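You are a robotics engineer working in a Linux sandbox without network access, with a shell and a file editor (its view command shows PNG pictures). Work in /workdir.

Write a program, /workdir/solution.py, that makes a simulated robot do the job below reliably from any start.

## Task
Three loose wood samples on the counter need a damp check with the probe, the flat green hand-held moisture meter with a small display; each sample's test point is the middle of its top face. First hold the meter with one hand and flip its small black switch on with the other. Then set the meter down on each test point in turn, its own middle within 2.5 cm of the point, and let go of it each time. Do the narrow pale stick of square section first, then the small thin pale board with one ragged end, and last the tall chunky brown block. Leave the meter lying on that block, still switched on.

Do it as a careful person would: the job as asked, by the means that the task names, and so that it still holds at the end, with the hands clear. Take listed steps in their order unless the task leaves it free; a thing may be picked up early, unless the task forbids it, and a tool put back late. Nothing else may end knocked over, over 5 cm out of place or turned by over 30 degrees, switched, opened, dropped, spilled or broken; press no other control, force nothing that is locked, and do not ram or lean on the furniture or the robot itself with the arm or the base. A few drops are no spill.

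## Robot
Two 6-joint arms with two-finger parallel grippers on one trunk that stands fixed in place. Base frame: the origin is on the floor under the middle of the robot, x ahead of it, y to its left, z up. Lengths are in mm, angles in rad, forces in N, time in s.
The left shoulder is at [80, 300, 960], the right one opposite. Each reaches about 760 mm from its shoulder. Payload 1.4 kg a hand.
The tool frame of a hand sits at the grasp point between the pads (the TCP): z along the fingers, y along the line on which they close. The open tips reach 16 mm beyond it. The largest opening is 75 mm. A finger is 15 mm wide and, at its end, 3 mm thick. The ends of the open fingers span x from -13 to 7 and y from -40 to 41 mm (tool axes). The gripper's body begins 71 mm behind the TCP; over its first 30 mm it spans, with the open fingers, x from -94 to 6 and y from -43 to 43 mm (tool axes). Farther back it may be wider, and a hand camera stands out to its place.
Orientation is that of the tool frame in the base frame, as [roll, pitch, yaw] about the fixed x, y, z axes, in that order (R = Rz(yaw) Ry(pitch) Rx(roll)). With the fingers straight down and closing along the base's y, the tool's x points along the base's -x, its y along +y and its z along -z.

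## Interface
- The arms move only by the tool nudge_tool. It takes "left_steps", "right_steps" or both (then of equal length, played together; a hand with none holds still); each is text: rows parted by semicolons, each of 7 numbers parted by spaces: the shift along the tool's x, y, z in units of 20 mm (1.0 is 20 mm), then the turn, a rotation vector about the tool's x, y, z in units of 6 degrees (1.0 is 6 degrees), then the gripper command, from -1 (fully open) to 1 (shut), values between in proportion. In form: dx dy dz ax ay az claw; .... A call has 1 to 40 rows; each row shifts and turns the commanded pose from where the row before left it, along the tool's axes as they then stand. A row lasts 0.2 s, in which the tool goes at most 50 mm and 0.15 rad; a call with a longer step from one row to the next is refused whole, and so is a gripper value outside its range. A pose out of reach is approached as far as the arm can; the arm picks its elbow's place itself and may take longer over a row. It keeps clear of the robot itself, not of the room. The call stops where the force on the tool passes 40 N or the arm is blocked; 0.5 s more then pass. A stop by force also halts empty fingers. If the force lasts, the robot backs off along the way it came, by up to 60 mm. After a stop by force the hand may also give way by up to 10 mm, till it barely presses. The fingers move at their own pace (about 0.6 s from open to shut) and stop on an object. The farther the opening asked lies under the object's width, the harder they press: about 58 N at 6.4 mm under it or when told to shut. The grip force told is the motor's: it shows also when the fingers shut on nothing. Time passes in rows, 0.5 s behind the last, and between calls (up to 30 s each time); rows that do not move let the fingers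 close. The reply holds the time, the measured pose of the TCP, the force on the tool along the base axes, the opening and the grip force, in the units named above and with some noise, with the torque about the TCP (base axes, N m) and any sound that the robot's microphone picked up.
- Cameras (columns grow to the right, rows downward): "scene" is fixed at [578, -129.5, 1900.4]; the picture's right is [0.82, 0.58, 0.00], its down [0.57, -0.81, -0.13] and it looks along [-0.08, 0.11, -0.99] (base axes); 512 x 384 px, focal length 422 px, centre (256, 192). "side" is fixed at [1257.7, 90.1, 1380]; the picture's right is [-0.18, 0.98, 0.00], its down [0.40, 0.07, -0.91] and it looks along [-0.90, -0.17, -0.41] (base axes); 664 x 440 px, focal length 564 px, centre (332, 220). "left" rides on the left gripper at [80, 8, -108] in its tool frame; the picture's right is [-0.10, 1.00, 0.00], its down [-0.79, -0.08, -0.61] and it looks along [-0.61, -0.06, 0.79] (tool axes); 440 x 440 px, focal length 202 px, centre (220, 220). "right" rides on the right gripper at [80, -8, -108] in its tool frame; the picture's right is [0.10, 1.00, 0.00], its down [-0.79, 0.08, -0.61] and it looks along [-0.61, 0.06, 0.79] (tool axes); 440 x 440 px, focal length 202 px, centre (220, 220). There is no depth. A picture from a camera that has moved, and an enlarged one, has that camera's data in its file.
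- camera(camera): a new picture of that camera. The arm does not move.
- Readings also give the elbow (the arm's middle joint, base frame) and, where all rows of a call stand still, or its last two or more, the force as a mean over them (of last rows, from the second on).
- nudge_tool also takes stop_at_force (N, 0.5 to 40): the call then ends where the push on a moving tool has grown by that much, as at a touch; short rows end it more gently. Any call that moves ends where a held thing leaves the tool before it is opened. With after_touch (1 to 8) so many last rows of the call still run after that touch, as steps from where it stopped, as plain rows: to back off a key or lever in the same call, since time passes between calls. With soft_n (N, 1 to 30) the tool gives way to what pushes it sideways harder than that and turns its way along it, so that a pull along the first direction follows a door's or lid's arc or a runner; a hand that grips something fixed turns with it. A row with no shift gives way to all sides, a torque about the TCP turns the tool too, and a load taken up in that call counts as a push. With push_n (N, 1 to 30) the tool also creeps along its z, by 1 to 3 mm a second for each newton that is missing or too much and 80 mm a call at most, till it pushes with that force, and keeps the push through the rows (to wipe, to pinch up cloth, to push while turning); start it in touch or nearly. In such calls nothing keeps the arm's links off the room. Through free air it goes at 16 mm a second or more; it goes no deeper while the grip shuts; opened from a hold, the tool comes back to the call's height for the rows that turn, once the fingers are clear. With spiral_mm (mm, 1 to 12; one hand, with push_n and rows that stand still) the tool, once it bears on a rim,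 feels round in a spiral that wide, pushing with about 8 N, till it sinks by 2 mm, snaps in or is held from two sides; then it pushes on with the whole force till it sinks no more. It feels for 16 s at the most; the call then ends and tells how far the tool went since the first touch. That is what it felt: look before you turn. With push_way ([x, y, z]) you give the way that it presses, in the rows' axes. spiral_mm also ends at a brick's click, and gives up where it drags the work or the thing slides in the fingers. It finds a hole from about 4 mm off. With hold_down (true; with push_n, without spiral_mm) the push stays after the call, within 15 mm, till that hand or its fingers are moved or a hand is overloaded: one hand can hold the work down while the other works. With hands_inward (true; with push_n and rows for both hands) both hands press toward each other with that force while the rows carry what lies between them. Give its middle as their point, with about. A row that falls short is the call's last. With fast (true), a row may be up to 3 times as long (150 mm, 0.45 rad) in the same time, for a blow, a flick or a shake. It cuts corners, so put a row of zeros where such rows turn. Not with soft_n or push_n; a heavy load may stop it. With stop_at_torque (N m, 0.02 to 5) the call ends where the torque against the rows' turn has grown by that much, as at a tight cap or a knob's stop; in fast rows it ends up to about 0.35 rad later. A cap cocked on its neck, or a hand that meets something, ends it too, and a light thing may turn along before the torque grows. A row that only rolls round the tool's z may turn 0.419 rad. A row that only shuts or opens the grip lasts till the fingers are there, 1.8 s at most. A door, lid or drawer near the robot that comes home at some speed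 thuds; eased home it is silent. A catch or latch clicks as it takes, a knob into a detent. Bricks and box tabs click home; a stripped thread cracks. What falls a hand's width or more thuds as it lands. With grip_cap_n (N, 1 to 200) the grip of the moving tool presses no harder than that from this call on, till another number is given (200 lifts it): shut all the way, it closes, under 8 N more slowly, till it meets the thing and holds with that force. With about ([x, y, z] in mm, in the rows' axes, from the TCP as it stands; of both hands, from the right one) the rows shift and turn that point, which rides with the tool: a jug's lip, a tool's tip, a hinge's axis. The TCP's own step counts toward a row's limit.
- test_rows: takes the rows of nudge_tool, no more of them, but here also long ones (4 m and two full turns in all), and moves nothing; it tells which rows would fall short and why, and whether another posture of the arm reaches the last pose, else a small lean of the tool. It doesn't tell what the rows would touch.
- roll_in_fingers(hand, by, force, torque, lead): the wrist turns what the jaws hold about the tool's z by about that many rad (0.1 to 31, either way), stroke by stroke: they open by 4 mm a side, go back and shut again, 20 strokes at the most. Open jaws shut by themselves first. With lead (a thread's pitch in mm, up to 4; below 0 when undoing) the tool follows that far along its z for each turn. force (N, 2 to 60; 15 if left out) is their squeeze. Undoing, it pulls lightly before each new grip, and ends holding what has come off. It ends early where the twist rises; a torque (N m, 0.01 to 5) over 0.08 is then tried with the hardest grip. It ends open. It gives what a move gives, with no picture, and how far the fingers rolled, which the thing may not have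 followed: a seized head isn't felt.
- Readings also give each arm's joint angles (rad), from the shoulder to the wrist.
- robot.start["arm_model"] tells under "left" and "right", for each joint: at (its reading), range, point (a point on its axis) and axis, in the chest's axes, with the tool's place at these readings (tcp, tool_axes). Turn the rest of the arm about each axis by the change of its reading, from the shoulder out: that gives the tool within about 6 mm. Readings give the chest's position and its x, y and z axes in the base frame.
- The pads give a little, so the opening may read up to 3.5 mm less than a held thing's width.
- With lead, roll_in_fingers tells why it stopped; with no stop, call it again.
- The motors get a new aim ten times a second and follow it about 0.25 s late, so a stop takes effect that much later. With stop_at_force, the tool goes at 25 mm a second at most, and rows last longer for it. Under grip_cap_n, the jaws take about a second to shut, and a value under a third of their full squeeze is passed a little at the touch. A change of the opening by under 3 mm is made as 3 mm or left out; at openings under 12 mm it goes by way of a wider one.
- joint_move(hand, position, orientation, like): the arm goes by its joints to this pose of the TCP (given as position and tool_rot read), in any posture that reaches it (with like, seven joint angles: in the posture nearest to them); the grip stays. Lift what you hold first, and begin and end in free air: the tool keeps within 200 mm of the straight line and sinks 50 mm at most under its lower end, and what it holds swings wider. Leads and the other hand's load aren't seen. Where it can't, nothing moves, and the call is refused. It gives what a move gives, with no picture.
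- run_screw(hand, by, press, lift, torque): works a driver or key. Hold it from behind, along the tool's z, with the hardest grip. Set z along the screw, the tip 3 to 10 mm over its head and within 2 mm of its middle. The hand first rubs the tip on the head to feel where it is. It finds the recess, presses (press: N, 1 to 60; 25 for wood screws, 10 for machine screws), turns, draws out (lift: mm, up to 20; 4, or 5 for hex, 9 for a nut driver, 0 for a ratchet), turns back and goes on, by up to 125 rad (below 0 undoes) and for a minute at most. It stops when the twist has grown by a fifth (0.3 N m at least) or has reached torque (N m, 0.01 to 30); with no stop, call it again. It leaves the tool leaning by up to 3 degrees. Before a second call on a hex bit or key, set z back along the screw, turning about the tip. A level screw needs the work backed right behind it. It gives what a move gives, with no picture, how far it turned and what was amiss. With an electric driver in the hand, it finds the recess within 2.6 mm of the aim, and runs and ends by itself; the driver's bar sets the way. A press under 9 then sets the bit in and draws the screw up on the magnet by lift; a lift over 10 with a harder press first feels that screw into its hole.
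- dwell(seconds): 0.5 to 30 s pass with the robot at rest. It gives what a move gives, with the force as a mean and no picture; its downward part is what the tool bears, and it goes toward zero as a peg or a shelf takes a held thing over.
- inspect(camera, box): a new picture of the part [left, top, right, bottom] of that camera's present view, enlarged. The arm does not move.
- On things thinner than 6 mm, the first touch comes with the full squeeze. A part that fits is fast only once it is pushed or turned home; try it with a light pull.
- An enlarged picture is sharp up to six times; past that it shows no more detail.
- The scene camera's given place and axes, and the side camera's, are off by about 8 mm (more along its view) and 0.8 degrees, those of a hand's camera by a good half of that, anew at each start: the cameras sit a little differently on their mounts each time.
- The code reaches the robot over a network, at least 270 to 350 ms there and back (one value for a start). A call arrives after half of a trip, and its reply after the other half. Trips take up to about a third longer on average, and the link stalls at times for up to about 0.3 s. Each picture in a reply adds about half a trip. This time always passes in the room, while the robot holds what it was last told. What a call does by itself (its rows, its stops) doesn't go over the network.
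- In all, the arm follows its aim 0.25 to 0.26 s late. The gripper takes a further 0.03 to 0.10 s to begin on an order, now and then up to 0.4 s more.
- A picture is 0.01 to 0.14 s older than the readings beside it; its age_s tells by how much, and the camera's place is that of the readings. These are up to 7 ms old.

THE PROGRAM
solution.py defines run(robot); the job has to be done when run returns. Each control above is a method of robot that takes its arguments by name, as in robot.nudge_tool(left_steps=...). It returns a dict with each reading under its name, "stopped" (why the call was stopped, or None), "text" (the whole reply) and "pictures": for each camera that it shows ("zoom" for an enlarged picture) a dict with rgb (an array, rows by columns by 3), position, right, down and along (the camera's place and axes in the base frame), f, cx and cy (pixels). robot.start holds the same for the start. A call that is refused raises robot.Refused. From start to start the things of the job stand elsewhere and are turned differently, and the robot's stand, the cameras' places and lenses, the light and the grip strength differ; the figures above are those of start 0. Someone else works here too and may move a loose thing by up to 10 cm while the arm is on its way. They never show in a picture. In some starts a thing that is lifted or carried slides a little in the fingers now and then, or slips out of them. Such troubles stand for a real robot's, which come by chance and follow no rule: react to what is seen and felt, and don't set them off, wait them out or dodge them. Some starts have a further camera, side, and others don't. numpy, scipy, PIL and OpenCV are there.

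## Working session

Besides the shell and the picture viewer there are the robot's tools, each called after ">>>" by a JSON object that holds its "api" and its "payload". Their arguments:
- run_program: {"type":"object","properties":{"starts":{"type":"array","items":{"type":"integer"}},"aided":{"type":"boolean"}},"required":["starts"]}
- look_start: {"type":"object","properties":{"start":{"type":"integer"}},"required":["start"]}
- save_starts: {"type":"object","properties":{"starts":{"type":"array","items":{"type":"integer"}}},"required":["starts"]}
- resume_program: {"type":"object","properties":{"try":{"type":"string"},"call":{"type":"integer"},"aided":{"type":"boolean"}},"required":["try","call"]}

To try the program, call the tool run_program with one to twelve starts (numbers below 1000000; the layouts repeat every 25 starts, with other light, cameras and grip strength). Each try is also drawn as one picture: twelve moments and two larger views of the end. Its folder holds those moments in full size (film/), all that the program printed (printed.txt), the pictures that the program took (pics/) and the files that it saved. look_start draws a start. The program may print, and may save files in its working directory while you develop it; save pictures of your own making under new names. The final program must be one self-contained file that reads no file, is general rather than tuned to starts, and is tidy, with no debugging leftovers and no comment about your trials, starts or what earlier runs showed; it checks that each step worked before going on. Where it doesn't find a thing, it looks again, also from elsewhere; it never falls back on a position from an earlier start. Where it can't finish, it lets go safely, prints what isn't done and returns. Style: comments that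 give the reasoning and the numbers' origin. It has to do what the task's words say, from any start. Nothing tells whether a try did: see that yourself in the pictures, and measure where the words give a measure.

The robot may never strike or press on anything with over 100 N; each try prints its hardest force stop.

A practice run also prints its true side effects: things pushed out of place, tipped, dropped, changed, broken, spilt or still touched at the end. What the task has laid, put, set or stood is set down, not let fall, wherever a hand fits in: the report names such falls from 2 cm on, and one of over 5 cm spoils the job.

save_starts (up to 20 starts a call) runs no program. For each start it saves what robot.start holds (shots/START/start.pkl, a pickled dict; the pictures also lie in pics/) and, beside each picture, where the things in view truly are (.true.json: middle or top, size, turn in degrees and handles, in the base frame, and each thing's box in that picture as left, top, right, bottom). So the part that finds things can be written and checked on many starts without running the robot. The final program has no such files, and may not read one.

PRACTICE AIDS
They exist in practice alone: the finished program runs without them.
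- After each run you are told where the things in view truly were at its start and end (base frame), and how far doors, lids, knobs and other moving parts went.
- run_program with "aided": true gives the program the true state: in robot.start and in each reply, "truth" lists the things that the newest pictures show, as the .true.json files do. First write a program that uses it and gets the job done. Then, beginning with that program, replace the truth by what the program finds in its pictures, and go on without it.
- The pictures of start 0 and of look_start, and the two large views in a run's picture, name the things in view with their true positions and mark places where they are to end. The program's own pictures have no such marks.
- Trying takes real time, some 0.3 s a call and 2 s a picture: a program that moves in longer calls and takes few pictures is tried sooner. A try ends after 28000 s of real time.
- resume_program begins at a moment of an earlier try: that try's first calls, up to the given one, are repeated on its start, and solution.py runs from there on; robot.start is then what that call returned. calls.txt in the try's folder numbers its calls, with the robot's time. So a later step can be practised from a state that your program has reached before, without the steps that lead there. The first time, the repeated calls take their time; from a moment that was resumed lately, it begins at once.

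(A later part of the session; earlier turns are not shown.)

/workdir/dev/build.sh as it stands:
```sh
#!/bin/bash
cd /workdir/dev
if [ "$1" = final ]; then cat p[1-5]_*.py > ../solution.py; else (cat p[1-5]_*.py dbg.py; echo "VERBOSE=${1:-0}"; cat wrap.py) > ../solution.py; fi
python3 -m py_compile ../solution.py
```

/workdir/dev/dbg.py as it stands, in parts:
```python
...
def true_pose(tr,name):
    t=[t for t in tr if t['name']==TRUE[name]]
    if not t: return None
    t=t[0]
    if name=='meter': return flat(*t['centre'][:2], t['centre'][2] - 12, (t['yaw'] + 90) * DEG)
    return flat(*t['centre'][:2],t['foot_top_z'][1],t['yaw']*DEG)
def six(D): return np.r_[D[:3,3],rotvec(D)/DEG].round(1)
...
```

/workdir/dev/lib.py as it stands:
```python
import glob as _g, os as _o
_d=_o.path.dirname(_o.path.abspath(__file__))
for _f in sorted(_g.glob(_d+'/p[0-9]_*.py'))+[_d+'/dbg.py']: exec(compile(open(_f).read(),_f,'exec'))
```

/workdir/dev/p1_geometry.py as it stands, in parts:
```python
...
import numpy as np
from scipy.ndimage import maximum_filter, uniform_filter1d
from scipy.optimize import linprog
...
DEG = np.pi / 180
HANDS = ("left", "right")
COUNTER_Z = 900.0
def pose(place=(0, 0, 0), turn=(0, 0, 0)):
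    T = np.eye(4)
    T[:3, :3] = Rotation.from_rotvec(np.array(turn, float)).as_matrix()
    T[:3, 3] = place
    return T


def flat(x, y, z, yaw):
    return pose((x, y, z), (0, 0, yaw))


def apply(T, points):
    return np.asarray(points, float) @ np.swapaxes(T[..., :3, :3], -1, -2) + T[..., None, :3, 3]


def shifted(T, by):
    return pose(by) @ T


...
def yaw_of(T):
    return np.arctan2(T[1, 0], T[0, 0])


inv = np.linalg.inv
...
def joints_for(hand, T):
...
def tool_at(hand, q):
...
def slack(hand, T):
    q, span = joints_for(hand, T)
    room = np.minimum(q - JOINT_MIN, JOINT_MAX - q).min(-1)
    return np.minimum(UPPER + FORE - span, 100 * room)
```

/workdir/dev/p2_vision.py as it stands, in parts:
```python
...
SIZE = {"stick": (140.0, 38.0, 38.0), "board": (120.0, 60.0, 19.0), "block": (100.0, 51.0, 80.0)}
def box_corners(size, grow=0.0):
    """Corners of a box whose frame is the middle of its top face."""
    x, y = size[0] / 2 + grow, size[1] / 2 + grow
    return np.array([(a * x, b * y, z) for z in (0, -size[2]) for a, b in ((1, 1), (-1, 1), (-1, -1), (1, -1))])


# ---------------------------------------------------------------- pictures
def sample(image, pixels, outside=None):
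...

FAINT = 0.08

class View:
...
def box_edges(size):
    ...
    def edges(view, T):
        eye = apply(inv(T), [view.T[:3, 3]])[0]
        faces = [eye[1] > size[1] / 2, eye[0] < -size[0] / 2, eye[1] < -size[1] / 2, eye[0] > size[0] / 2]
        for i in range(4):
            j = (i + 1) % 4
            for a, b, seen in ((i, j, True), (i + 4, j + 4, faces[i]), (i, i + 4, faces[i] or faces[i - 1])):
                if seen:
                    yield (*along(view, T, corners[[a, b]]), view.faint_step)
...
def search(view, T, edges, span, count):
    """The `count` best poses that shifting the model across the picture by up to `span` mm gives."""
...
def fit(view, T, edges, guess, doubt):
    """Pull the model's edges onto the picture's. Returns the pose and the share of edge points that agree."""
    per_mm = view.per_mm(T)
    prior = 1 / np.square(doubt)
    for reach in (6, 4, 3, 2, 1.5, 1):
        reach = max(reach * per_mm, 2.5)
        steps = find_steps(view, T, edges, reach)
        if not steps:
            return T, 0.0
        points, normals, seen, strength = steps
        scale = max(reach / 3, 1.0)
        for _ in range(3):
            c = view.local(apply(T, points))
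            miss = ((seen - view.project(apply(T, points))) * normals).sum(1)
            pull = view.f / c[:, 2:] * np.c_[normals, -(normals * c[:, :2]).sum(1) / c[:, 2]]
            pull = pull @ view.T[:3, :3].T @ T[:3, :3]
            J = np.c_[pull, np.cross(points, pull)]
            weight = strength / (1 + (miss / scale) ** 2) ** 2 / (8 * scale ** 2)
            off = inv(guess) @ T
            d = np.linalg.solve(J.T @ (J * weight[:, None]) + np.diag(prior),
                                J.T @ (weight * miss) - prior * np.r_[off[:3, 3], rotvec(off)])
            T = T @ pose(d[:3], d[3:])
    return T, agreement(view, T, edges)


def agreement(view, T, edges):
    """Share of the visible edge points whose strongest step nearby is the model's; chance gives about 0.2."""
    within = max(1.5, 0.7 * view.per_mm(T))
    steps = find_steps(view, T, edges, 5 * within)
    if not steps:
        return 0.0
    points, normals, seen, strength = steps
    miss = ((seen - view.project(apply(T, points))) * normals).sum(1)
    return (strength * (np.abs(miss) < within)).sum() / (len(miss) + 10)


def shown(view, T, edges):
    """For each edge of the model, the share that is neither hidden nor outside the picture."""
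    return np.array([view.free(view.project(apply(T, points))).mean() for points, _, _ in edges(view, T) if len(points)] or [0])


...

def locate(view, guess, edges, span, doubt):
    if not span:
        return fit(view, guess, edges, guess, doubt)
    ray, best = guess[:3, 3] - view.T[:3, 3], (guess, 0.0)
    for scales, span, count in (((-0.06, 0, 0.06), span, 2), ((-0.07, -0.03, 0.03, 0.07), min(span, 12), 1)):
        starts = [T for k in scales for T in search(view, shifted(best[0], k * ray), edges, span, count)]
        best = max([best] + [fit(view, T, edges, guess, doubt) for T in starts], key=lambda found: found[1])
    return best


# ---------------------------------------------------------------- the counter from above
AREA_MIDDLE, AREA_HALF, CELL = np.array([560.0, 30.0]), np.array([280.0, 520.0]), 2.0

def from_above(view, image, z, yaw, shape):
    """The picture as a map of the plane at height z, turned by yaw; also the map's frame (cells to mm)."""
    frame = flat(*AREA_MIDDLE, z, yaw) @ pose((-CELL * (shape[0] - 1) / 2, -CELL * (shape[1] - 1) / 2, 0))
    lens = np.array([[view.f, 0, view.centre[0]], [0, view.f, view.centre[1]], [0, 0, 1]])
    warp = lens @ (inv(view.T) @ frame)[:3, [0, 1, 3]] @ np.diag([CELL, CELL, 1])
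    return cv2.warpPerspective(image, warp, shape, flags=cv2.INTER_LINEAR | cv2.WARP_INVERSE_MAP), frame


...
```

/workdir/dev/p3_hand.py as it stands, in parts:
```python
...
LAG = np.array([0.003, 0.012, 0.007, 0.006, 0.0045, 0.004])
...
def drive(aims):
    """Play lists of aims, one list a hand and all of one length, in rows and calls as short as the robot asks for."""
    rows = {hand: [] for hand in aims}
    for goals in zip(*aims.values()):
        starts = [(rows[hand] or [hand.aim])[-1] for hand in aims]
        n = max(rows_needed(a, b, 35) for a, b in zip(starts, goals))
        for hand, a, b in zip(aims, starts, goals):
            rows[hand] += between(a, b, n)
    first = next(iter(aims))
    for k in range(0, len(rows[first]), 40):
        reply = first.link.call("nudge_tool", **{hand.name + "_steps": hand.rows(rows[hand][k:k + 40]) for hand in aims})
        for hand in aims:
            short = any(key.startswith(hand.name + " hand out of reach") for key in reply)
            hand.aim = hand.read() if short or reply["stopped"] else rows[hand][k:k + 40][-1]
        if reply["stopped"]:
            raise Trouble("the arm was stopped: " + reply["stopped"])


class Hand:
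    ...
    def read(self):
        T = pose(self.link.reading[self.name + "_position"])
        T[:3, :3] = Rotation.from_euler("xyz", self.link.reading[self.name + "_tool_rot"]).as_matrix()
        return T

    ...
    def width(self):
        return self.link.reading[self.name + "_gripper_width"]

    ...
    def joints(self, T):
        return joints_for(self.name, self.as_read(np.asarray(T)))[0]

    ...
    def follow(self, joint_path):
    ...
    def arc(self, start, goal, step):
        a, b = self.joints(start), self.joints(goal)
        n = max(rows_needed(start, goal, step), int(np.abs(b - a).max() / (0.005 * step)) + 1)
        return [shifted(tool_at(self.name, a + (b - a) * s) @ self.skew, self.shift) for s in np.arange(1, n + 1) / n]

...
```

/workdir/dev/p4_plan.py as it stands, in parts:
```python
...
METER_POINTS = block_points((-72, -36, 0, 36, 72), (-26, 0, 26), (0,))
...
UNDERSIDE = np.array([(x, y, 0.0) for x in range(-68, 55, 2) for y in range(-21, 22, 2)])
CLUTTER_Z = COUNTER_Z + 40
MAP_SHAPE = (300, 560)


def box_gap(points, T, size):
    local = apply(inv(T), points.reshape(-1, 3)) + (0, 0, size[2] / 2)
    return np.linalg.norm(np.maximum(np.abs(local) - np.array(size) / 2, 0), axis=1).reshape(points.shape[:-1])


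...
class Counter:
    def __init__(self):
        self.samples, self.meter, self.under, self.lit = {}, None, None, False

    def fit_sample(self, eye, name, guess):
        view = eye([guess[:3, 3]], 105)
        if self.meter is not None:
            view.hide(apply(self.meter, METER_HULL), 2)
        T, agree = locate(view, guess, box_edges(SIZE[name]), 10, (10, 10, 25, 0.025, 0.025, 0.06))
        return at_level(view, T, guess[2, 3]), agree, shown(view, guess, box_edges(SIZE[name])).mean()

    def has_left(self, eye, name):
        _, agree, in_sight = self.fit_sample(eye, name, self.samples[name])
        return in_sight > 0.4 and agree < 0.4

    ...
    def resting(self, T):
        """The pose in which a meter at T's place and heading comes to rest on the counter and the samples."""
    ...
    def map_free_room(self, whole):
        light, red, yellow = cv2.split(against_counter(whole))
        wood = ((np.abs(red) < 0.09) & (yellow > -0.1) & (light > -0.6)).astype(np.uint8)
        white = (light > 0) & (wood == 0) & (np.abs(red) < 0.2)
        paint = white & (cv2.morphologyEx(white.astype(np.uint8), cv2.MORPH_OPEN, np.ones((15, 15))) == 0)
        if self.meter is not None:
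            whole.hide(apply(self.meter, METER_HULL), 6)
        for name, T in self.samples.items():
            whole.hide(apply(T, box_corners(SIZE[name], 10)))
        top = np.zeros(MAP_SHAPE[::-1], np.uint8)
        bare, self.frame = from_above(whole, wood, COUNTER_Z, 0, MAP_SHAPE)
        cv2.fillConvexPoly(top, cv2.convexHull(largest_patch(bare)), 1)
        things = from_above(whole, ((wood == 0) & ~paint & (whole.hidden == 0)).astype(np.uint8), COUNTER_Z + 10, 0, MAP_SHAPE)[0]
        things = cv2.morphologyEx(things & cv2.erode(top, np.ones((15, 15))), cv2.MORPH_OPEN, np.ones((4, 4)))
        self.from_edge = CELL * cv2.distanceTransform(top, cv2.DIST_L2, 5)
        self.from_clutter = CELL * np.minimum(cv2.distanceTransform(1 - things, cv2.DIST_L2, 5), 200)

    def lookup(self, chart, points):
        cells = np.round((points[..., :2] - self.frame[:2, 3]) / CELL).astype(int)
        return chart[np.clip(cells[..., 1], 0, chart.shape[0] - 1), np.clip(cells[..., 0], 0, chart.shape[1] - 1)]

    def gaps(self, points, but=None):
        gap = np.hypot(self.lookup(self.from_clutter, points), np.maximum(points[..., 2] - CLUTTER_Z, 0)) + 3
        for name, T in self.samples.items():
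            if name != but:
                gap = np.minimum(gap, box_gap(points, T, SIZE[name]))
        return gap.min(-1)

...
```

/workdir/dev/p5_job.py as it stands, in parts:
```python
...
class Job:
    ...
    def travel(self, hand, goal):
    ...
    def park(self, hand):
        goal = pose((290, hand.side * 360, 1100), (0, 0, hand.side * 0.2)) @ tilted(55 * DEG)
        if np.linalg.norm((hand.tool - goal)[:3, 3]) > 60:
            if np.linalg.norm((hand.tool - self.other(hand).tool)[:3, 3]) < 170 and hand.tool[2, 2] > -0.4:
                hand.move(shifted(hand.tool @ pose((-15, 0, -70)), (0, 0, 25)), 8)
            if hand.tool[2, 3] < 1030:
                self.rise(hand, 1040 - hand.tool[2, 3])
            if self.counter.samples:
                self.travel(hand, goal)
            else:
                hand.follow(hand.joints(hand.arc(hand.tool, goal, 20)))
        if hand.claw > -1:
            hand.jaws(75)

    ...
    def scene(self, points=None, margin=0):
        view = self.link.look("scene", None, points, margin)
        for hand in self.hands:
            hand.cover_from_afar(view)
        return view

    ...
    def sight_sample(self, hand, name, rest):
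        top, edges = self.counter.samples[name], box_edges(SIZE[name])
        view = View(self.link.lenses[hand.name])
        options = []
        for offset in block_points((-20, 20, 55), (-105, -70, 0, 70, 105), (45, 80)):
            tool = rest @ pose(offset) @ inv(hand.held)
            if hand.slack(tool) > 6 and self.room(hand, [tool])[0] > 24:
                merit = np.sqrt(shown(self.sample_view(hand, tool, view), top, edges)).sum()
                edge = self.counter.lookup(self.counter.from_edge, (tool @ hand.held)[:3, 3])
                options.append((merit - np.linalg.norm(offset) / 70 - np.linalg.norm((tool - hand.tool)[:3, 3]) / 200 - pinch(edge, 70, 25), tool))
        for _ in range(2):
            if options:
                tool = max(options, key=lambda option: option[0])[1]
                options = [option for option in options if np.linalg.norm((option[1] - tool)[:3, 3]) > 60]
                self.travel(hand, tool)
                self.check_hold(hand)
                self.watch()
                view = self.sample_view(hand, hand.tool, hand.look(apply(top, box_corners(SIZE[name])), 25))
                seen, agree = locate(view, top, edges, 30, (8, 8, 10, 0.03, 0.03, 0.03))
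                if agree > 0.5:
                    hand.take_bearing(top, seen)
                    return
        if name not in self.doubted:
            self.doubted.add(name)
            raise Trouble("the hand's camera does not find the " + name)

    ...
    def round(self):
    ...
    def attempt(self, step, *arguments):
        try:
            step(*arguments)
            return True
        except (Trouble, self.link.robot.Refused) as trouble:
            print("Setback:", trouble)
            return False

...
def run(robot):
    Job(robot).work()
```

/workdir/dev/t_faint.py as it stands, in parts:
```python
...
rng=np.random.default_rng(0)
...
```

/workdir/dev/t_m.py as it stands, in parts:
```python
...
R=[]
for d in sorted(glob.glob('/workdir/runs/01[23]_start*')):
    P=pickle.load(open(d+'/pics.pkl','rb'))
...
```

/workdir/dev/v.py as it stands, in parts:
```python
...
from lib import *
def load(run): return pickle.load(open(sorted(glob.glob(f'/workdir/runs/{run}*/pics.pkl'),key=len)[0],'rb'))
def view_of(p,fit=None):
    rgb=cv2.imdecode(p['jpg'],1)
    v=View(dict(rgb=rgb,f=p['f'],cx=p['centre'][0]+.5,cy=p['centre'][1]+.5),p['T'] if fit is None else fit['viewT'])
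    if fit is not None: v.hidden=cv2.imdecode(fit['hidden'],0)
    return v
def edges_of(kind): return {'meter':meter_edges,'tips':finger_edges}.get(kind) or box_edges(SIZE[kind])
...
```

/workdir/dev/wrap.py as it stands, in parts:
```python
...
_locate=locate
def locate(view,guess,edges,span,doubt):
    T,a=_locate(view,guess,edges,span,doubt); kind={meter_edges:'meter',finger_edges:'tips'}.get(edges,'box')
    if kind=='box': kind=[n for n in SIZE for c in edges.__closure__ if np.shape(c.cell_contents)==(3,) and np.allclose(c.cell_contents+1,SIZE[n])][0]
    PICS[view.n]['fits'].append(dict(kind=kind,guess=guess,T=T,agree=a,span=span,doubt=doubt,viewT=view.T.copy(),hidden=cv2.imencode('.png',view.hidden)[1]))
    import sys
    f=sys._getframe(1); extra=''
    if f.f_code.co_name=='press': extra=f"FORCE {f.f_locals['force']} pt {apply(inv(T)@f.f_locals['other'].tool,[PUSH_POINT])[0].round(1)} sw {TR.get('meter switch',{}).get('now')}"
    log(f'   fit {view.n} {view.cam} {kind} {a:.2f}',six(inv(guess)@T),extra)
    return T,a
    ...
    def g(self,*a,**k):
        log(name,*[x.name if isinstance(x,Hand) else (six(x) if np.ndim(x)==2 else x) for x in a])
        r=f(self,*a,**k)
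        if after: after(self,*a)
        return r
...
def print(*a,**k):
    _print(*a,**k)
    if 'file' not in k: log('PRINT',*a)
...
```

```bash
cd /workdir/dev; cp -r p*.py old/ 2>/dev/null; python3 - <<'E'
import re
s=open('p2_vision.py').read()
s=s.replace("FAINT = 0.08","FAINT = 0.14")
s=s.replace('''    """Pull the model's edges onto the picture's. Returns the pose and the share of edge points that agree."""''','''    """Pull the model's edges onto the picture's."""''')
s=s.replace("            return T, 0.0\n        points, normals, seen, strength = steps\n        scale","            return T\n        points, normals, seen, strength = steps\n        scale")
s=s.replace("    return T, agreement(view, T, edges)\n","    return T\n")
s=s.replace("def agreement(view, T, edges):","def agreement(view, T, edges, all_round):")
s=s.replace("    return (strength * (np.abs(miss) < within)).sum() / (len(miss) + 10)\n",
"""    hits = strength * (np.abs(miss) < within)
    worst_way = eigvalsh(normals.T @ (normals * hits[:, None]), normals.T @ normals + 3 * np.eye(2))[0]
    return (1 - all_round) * hits.sum() / (len(hits) + 10) + all_round * worst_way
""")
old=s[s.index("def locate("):s.index("# ---------------------------------------------------------------- the counter from above")]
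new='''def locate(view, guess, edges, span, doubt, all_round=0.0):
    def fitted(start):
        T = fit(view, start, edges, guess, doubt)
        return T, agreement(view, T, edges, all_round)

    if not span:
        return fitted(guess)
    ray, best = guess[:3, 3] - view.T[:3, 3], (guess, 0.0)
    for scales, span, count in (((-0.06, 0, 0.06), span, 2), ((-0.07, -0.03, 0.03, 0.07), min(span, 12), 1)):
        starts = [T for k in scales for T in search(view, shifted(best[0], k * ray), edges, span, count)]
        best = max([best] + [fitted(T) for T in starts], key=lambda found: found[1])
    return best


def locate_sample(view, guess, name, span, doubt):
    return locate(view, guess, box_edges(SIZE[name]), span, doubt, all_round=0.6)


'''
s=s.replace(old,new)
open('p2_vision.py','w').write(s)
s=open('p1_geometry.py').read()
s=s.replace("from scipy.ndimage","from scipy.linalg import eigvalsh\nfrom scipy.ndimage")
open('p1_geometry.py','w').write(s)
s=open('p4_plan.py').read()
s=s.replace("locate(view, guess, box_edges(SIZE[name]), 10,","locate_sample(view, guess, name, 10,")
open('p4_plan.py','w').write(s)
s=open('p5_job.py').read()
s=s.replace("locate(view, top, edges, 30,","locate_sample(view, top, name, 30,")
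open('p5_job.py','w').write(s)
s=open('wrap.py').read()
s=s.replace("def locate(view,guess,edges,span,doubt):\n    T,a=_locate(view,guess,edges,span,doubt)","def locate(view,guess,edges,span,doubt,**k):\n    T,a=_locate(view,guess,edges,span,doubt,**k)")
open('wrap.py','w').write(s)
E
cat > t_box.py <<'E'
from v import *
R={}
for d in sorted(glob.glob('/workdir/runs/01[23]_start*')):
    P=pickle.load(open(d+'/pics.pkl','rb')); seen=set()
    for i,p in enumerate(P):
        for f in p['fits']:
            if f['kind'] in SIZE:
                Tt=true_pose(list(p['truth'].values()),f['kind']); good=Tt is not None and np.linalg.norm((Tt-f['guess'])[:2,3])<32
                v=view_of(p,f); db=(10,10,25,.025,.025,.06) if p['cam']=='scene' else f['doubt']
                T,a=locate_sample(v,f['guess'],f['kind'],f['span'],db)
                R.setdefault((p['cam']=='scene',good),[]).append((round(float(a),2),round(float(shown(v,f['guess'],edges_of(f['kind'])).mean()),2),d[-7:],i,f['kind']))
for k,v in R.items():
    v.sort(reverse=not k[1]); print(k,len(v)); [print('   ',x) for x in v[:9]]
E
time python3 t_box.py
```

```text
(True, np.True_) 302
    (0.0, 0.0, '_start2', 69, 'board')
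    (0.0, 0.0, '_start2', 89, 'board')
    (0.0, 0.0, '_start6', 37, 'stick')
    (0.0, 0.0, '_start6', 70, 'board')
    (0.0, 0.0, '_start6', 90, 'board')
    (0.0, 0.0, '_start8', 10, 'board')
    (0.0, 0.0, '_start8', 39, 'stick')
    (0.43, 0.31, '_start8', 20, 'board')
    (0.47, 0.15, '_start2', 98, 'block')
(False, np.True_) 14
    (0.52, 1.0, '_start1', 10, 'stick')
    (0.57, 0.98, '_start6', 68, 'board')
    (0.68, 0.83, '_start2', 67, 'board')
    (0.69, 0.82, '_start6', 40, 'stick')
    (0.7, 1.0, '_start0', 209, 'block')
    (0.73, 1.0, '_start0', 181, 'board')
    (0.75, 0.83, '_start9', 40, 'stick')
    (0.82, 0.7, '_start8', 38, 'stick')
    (0.84, 0.87, '_start5', 40, 'stick')
(True, np.False_) 14
    (0.74, 1.0, '_start5', 6, 'block')
    (0.73, 0.99, '_start5', 21, 'block')
    (0.71, 1.0, '_start5', 43, 'block')
    (0.71, 1.0, '_start5', 35, 'block')
    (0.71, 1.0, '_start5', 11, 'block')
    (0.7, 1.0, '_start5', 39, 'block')
    (0.68, 1.0, '_start5', 42, 'board')
    (0.68, 1.0, '_start5', 38, 'board')
    (0.68, 1.0, '_start5', 34, 'board')
real	0m51.385s
user	0m51.244s
sys	0m0.167s
```

```bash
cd /workdir/dev; grep -h " err " ../runs/01[23]*/log.txt | awk 'NR%3==1' | cut -c1-140 | head -14; sed -i 's/<32$/<45/; s/R.setdefault((p\[.cam.\]==.scene.,good),\[\])/shown(v,f["guess"],edges_of(f["kind"])).mean()>.4 and R.setdefault((p["cam"]=="scene",good),[])/' t_box.py; python3 t_box.py
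```

```text
  13.8   err stick [16. -2.  0.] board [16. -5.  0.] block [17. -7.  0.] meter [15. -4.  0.]
 148.9   err stick [16. -2.  0.] board [16. -5.  0.] block [17. -6.  0.] meter [14. -2.  0.]
 387.6   err stick [15. -2.  0.] board [16. -5.  0.] block [17. -6.  0.] meter [14. -3.  0.]
 561.4   err stick [16. -2.  0.] board [16. -5.  0.] block [18. -7.  0.] meter [17. -7.  0.]
 197.3   err stick [2. 7. 0.] board [3. 4. 0.] block [4. 4. 0.] meter [3. 4. 0.]
 132.0   err stick [1. 3. 0.] board [5. 2. 0.] block [6. 3. 0.] meter [1. 3. 0.]
  14.4   err stick [-1.  6.  0.] board [-2.  4.  0.] block [-2.  2.  0.] meter [-2.  5.  0.]
  37.5   err stick [-9. -3.  0.] board [-4. -1.  0.] block [-3.  0.  0.] meter [-7. -2.  0.]
  13.5   err stick [  3. -14.   0.] board [-2. -8.  0.] block [ -5. -10.   0.] meter [ -3. -12.   0.]
(True, np.True_) 280
    (0.21, 1.0, '_start1', 6, 'stick')
    (0.59, 0.62, '_start2', 65, 'board')
    (0.62, 0.82, '_start3', 10, 'board')
    (0.63, 1.0, '_start4', 5, 'board')
    (0.64, 1.0, '_start4', 29, 'board')
    (0.65, 0.48, '_start0', 212, 'block')
    (0.65, 0.56, '_start2', 76, 'board')
    (0.65, 0.89, '_start3', 19, 'board')
    (0.65, 1.0, '_start4', 12, 'board')
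(False, np.True_) 14
    (0.52, 1.0, '_start1', 10, 'stick')
    (0.57, 0.98, '_start6', 68, 'board')
    (0.68, 0.83, '_start2', 67, 'board')
    (0.69, 0.82, '_start6', 40, 'stick')
    (0.7, 1.0, '_start0', 209, 'block')
    (0.73, 1.0, '_start0', 181, 'board')
    (0.75, 0.83, '_start9', 40, 'stick')
    (0.82, 0.7, '_start8', 38, 'stick')
    (0.84, 0.87, '_start5', 40, 'stick')
(True, np.False_) 1
    (0.24, 1.0, '_start1', 5, 'stick')
```

```bash
cd /workdir/dev; python3 - <<'E'
s=open('p2_vision.py').read()
old=s[s.index("def from_above("):s.index("    lens = np.array([[view.f")]
new='''def map_frame(z, yaw, shape):
    return flat(*AREA_MIDDLE, z, yaw) @ pose((-CELL * (shape[0] - 1) / 2, -CELL * (shape[1] - 1) / 2, 0))


def from_above(view, image, z, yaw, shape):
    """The picture as a map of the plane at height z, turned by yaw; also the map's frame (cells to mm)."""
    frame = map_frame(z, yaw, shape)
'''
s=s.replace(old,new); open('p2_vision.py','w').write(s)
s=open('p4_plan.py').read()
s=s.replace("MAP_SHAPE = (300, 560)\n","MAP_SHAPE = (300, 560)\nMAP_CORNER = map_frame(COUNTER_Z, 0, MAP_SHAPE)[:2, 3]\n")
s=s.replace("{}, None, None, False\n","{}, None, None, False\n        self.from_edge = self.from_clutter = np.full(MAP_SHAPE[::-1], 200.0)\n")
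s=s.replace("        bare, self.frame = from_above(whole, wood, COUNTER_Z, 0, MAP_SHAPE)\n","        bare = from_above(whole, wood, COUNTER_Z, 0, MAP_SHAPE)[0]\n")
s=s.replace("self.frame[:2, 3]","MAP_CORNER")
s=s.replace("in_sight > 0.4 and agree < 0.4","in_sight > 0.4 and agree < 0.48")
open('p4_plan.py','w').write(s)
s=open('p5_job.py').read()
s=s.replace("""            if self.counter.samples:
                self.travel(hand, goal)
            else:
                hand.follow(hand.joints(hand.arc(hand.tool, goal, 20)))
""","            self.travel(hand, goal)\n")
open('p5_job.py','w').write(s)
E
cat > mock.py <<'E'
# offline smoke test: ideal arm, oracle perception with injected faults
import sys, traceback, json, lib
from lib import *
class Refused(Exception): pass
class W:
    Refused=Refused
    def __init__(s,n,seed,p):
        s.rng=np.random.default_rng(seed); s.p=p
        s.start=pickle.load(open(f'/workdir/shots/{n}/start.pkl','rb'))
        tr=json.load(open(glob.glob(f'/workdir/shots/{n}/pics/*scene.true.json')[0])); tr=tr if isinstance(tr,list) else tr['things']
        s.c=Counter(); s.c.samples={k:true_pose(tr,k) for k in SIZE}; s.M=true_pose(tr,'meter'); s.on=False; s.held=None; s.events=[]; s.calls=0; s.presses=0
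        s.T={}; s.cmd={}; s.w={h:75 for h in HANDS}
        for h in HANDS:
            T=pose(s.start[h+'_position']); T[:3,:3]=Rotation.from_euler('xyz',s.start[h+'_tool_rot']).as_matrix(); s.T[h]=T; s.cmd[h]=T
    def ch(s,k): return s.rng.random()<k*s.p
    def reply(s,**k):
        r=dict(stopped=None,pictures={}); r.update(k)
        for h in HANDS:
            r[h+'_position']=s.T[h][:3,3]; r[h+'_tool_rot']=Rotation.from_matrix(s.T[h][:3,:3]).as_euler('xyz'); r[h+'_gripper_width']=s.w[h]
        return r
    def camera(s,camera): return s.reply(pictures={camera:s.start['pictures'][camera]})
    def inspect(s,camera,box): return s.reply(pictures={'zoom':s.start['pictures'][camera]})
    def drop(s,spread):
        s.M=s.c.resting(s.M@flat(*s.rng.normal(0,spread,2),0,s.rng.normal(0,spread/100))); s.held=None
    def nudge_tool(s,**k):
        s.calls+=1; extra={}
        if s.ch(.002): raise Refused('x')
        for key,txt in k.items():
            if not key.endswith('_steps'): continue
            h=key[:-6]; rows=[list(map(float,r.split())) for r in txt.split(';')]; assert len(rows)<=40
            for r in rows:
                assert np.linalg.norm(r[:3])<=2.5 and np.linalg.norm(r[3:6])*6*DEG<=.15 and abs(r[6])<=1, r
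                s.cmd[h]=s.cmd[h]@pose(np.array(r[:3])*20,np.array(r[3:6])*6*DEG); T=s.cmd[h]
                if slack(h,T)<-3: extra[h+' hand out of reach']=1; s.events.append('reach'); s.cmd[h]=s.T[h]; break
                if s.held and s.held[0]==h:
                    M=T@s.held[1]; P=apply(M,UNDERSIDE); g=np.full(len(P),900.)
                    for n,top in s.c.samples.items(): g[np.all(abs(apply(inv(top),P)[:,:2])<np.array(SIZE[n][:2])/2,1)]=top[2,3]
                    up=max((g-P[:,2]).max(),0); T=shifted(T,(0,0,up)); s.M=T@s.held[1]
                s.T[h]=T
                w=75*(1-r[6])/2
                if s.held and s.held[0]==h:
                    if w>55:
                        z=s.M[2,3]; s.drop(0); s.w[h]=w
                        n=min(SIZE,key=lambda n:np.linalg.norm((s.c.samples[n]-s.M)[:2,3])); d=np.linalg.norm((s.c.samples[n]-s.M)[:2,3])
                        s.events.append(f"{n if d<25 else 'counter'}"+(f'(fell {z-s.M[2,3]:.0f})' if z-s.M[2,3]>8 else ''))
                elif w<50 and s.w[h]>55 and np.all(abs(apply(inv(s.M),[T[:3,3]])[0]-(0,0,15))<(65,12,15)): s.held=(h,inv(T)@s.M); s.w[h]=51
                else: s.w[h]=w
            if s.held and s.held[0]==h and s.ch(.01):
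                s.drop(25); s.w[h]=0; s.events.append('SLIP'); return s.reply(stopped='the held thing left the tool')
        if len([x for x in k if x.endswith('_steps')])==2 and s.held and not s.on and s.rng.random()<.25: s.on=True; extra['heard']='click'; s.events.append('on')
        if s.ch(.004):
            n=s.rng.choice(list(SIZE)); T=shifted(s.c.samples[n],(*s.rng.uniform(-60,60,2),0))
            if box_gap(apply(s.M,METER_POINTS)*(1,1,0)+(0,0,900),T,SIZE[n]).min()>20 and box_gap(apply(s.M,UNDERSIDE),s.c.samples[n],SIZE[n]).min()>5 and s.c.gaps(apply(T,box_corners(SIZE[n])),n)>30: s.c.samples[n]=T; s.events.append('moved '+n)
        if s.ch(.002): s.cmd=dict(s.T); return s.reply(stopped='force')
        return s.reply(**extra)
def mlocate(view,guess,edges,span,doubt,**k):
    if edges is lib.finger_edges: return guess,(.3 if w.ch(.3) else .9)
    if edges is lib.meter_edges: T=w.M
    else: T=w.c.samples[[n for n in SIZE for c in edges.__closure__ if np.shape(c.cell_contents)==(3,) and np.allclose(c.cell_contents+1,SIZE[n])][0]]
    if w.ch(.02) or np.linalg.norm((T-guess)[:2,3])>span+15 or (edges is lib.meter_edges and T[:3,0]@guess[:3,0]<0): return guess,.25
    return T,.8
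lib.locate=mlocate
lib.greenest=lambda v: None if w.ch(.1) else flat(*w.M[:3,3],yaw_of(w.M)+np.pi*(w.rng.random()<.5))
lib.box_candidates=lambda v,n: [] if w.ch(.1) else [(1,w.c.samples[n])]
lib.ink=lambda v,T: .5*w.on
lib.shown=lambda *a: np.array([1.])
_map=Counter.map_free_room
def mfr(c,whole):
    if not hasattr(w,'maps'): _map(c,whole); w.maps=c.from_edge,c.from_clutter
    c.from_edge,c.from_clutter=w.maps
Counter.map_free_room=mfr
lib.print=lambda *a: w.events.append('['+' '.join(map(str,a)).replace('Setback: ','')[:int(sys.argv[4]) if len(sys.argv)>4 else 18]+']')
for n in range(int(sys.argv[1]),int(sys.argv[2])):
    w=W(n%25,n,float(sys.argv[3])); t=time.time()
    try: lib.run(w)
    except Exception: print(traceback.format_exc()[-700:])
    print(n,w.calls,f'{time.time()-t:.0f}s',' '.join(w.events),flush=True)
E
ls ../shots/0/pics; time python3 mock.py 0 3 0
```

```text
000_left.json
000_left.png
000_left.true.json
000_right.json
000_right.png
000_right.true.json
000_scene.json
000_scene.png
000_scene.true.json
000_side.json
000_side.png
000_side.true.json
0 94 3s [the fingers did no] [the fingers did no] [the fingers did no] [the fingers did no] [the fingers did no] [the fingers did no] [Not done: switchin]
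1 96 5s [the fingers did no] [the fingers did no] [the fingers did no] [the fingers did no] [the fingers did no] [the fingers did no] [Not done: switchin]
2 94 7s [the fingers did no] [the fingers did no] [the fingers did no] [the fingers did no] [the fingers did no] [the fingers did no] [Not done: switchin]
real	0m15.536s
user	0m25.208s
sys	0m1.046s
```

```bash
cd /workdir/dev; python3 - <<'E'
s=open('mock.py').read()
s=s.replace("                if s.held and s.held[0]==h:\n                    M=T@","                q=joints_for(h,T)[0]; T=tool_at(h,np.clip(joints_for(h,s.T[h])[0],q-LAG,q+LAG))\n                if s.held and s.held[0]==h:\n                    M=T@")
open('mock.py','w').write(s)
E
time python3 mock.py 0 3 0
```

```text
0 150 5s counter [the switch did not] on counter stick board block [Done: the meter is]
1 112 6s on counter stick board block [Done: the meter is]
2 81 6s on stick board block [Done: the meter is]
real	0m17.019s
user	0m27.126s
sys	0m1.108s
```

```bash
cd /workdir/dev; export OMP_NUM_THREADS=1; (python3 mock.py 0 25 0 10 > m0.txt &  python3 mock.py 25 45 1 14 > m1.txt; wait); sed 's/\[the switch\]//g' m0.txt | cut -c1-150; cut -c1-260 m1.txt
```

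```text
0 150 6s counter  on counter stick board block [Done: the ]
1 112 6s on counter stick board block [Done: the ]
2 81 6s on stick board block [Done: the ]
3 96 6s counter on stick board reach block [Done: the ]
4 113 5s counter on stick board block [Done: the ]
5 105 7s on counter stick board block [Done: the ]
6 78 8s on stick board block [Done: the ]
7 78 5s on stick board block [Done: the ]
8 79 8s on stick board block [Done: the ]
9 98 8s on stick counter board block [Done: the ]
10 78 6s on stick board block [Done: the ]
11 95 6s counter on stick board block [Done: the ]
12 77 6s on stick board block [Done: the ]
13 124 3s counter on counter stick board block [Done: the ]
14 96 7s on counter stick board block [Done: the ]
15 87 6s on stick board block [Done: the ]
16 97 5s counter on stick board block [Done: the ]
17 94 6s on stick board block [Done: the ]
18 77 6s on stick board block [Done: the ]
19 79 4s on stick board block [Done: the ]
20 143 6s  on counter stick board block [Done: the ]
21 88 6s on stick board block [Done: the ]
22 134 6s counter on counter stick counter board block [Done: the ]
23 104 5s on counter stick board block [Done: the ]
24 87 4s on stick board block [Done: the ]
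25 162 7s [the stick is n] counter [the meter is n] [the meter is n] on counter stick board [the stick is n] block [Done: the mete]
26 120 8s on counter [the meter is n] stick [the meter is n] board SLIP [the arm was st] moved board block [Done: the mete]
27 111 8s [the stick is n] [the meter is n] on stick [the stick is n] [the board is n] board block [Done: the mete]
28 116 6s counter on stick board reach block [Done: the mete]
29 209 8s counter [the meter is n] [x] moved board [the switch did] counter [the switch did] on stick [the arm was st] board reach block [Done: the mete]
30 134 10s on counter [the block is n] stick board [the arm was st] board [the stick is n] block [Done: the mete]
31 84 9s on stick [the arm was st] board [the stick is n] [the block is n] block [Done: the mete]
32 92 6s moved block [the block is n] on stick board block [Done: the mete]
33 79 9s on stick [the block is n] board block [Done: the mete]
34 126 11s [the meter is n] on [the board is n] stick [the board is n] counter [the meter is n] [the stick is n] board [the board is n] block [Done: the mete]
35 90 7s [the arm was st] moved block on stick board [the meter is n] block [Done: the mete]
36 194 14s [x] counter [the switch did] on [x] moved stick counter stick SLIP [the arm was st] counter [the block is n] board block [Done: the mete]
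37 87 6s on stick board block [Done: the mete]
38 117 4s SLIP [the arm was st] on counter stick [the block is n] [the meter is n] board block [Done: the mete]
39 104 8s on counter stick board [x] block [Done: the mete]
40 88 6s on stick board moved stick block [Done: the mete]
41 143 8s counter moved stick [the switch did] on stick [the meter is n] [the meter is n] [the meter is n] [the meter is n] [the meter is n] [the meter is n] [Not done: test]
42 88 7s [the meter is n] on stick board block [Done: the mete]
43 104 10s [the meter is n] on counter stick moved board [the board is n] board block [Done: the mete]
44 82 5s on stick board block [Done: the mete]
```

```bash
cd /workdir/dev; export OMP_NUM_THREADS=1; cat >> mock.py <<'E'
if len(sys.argv)>5: print(six(w.M), {k:six(v) for k,v in w.c.samples.items()}, w.held)
E
python3 mock.py 41 42 1 50 1; (python3 mock.py 50 75 3 9 > m0.txt &  python3 mock.py 75 100 6 9 > m1.txt; wait); grep -A12 Trace m0.txt m1.txt | head -40; grep -c Done m0.txt m1.txt; grep -h -o "[a-z]*(fell [0-9]*)" m0.txt m1.txt
```

```text
41 143 8s counter moved stick [the switch did not go over] on stick [the meter is not in the hand] [the meter is not where it was] [the meter is not in the hand] [the meter is not in the hand] [the meter is not in the hand] [the meter is not in the hand] [Not done: testing the stick, testing the board, te]
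[520.6 336.4 938.   -0.   -0.  -24. ] {'stick': array([518.7, 317.7, 938. ,   0. ,   0. ,  66. ]), 'board': array([634.,   8., 919.,  -0.,  -0., -94.]), 'block': array([492., -79., 980.,   0.,   0., 144.])} None
m0.txt:13
m1.txt:0
counter(fell 36)
counter(fell 35)
counter(fell 43)
counter(fell 48)
counter(fell 27)
counter(fell 28)
```

```bash
cd /workdir/dev
./build.sh 0
```

```text
(no output)
```

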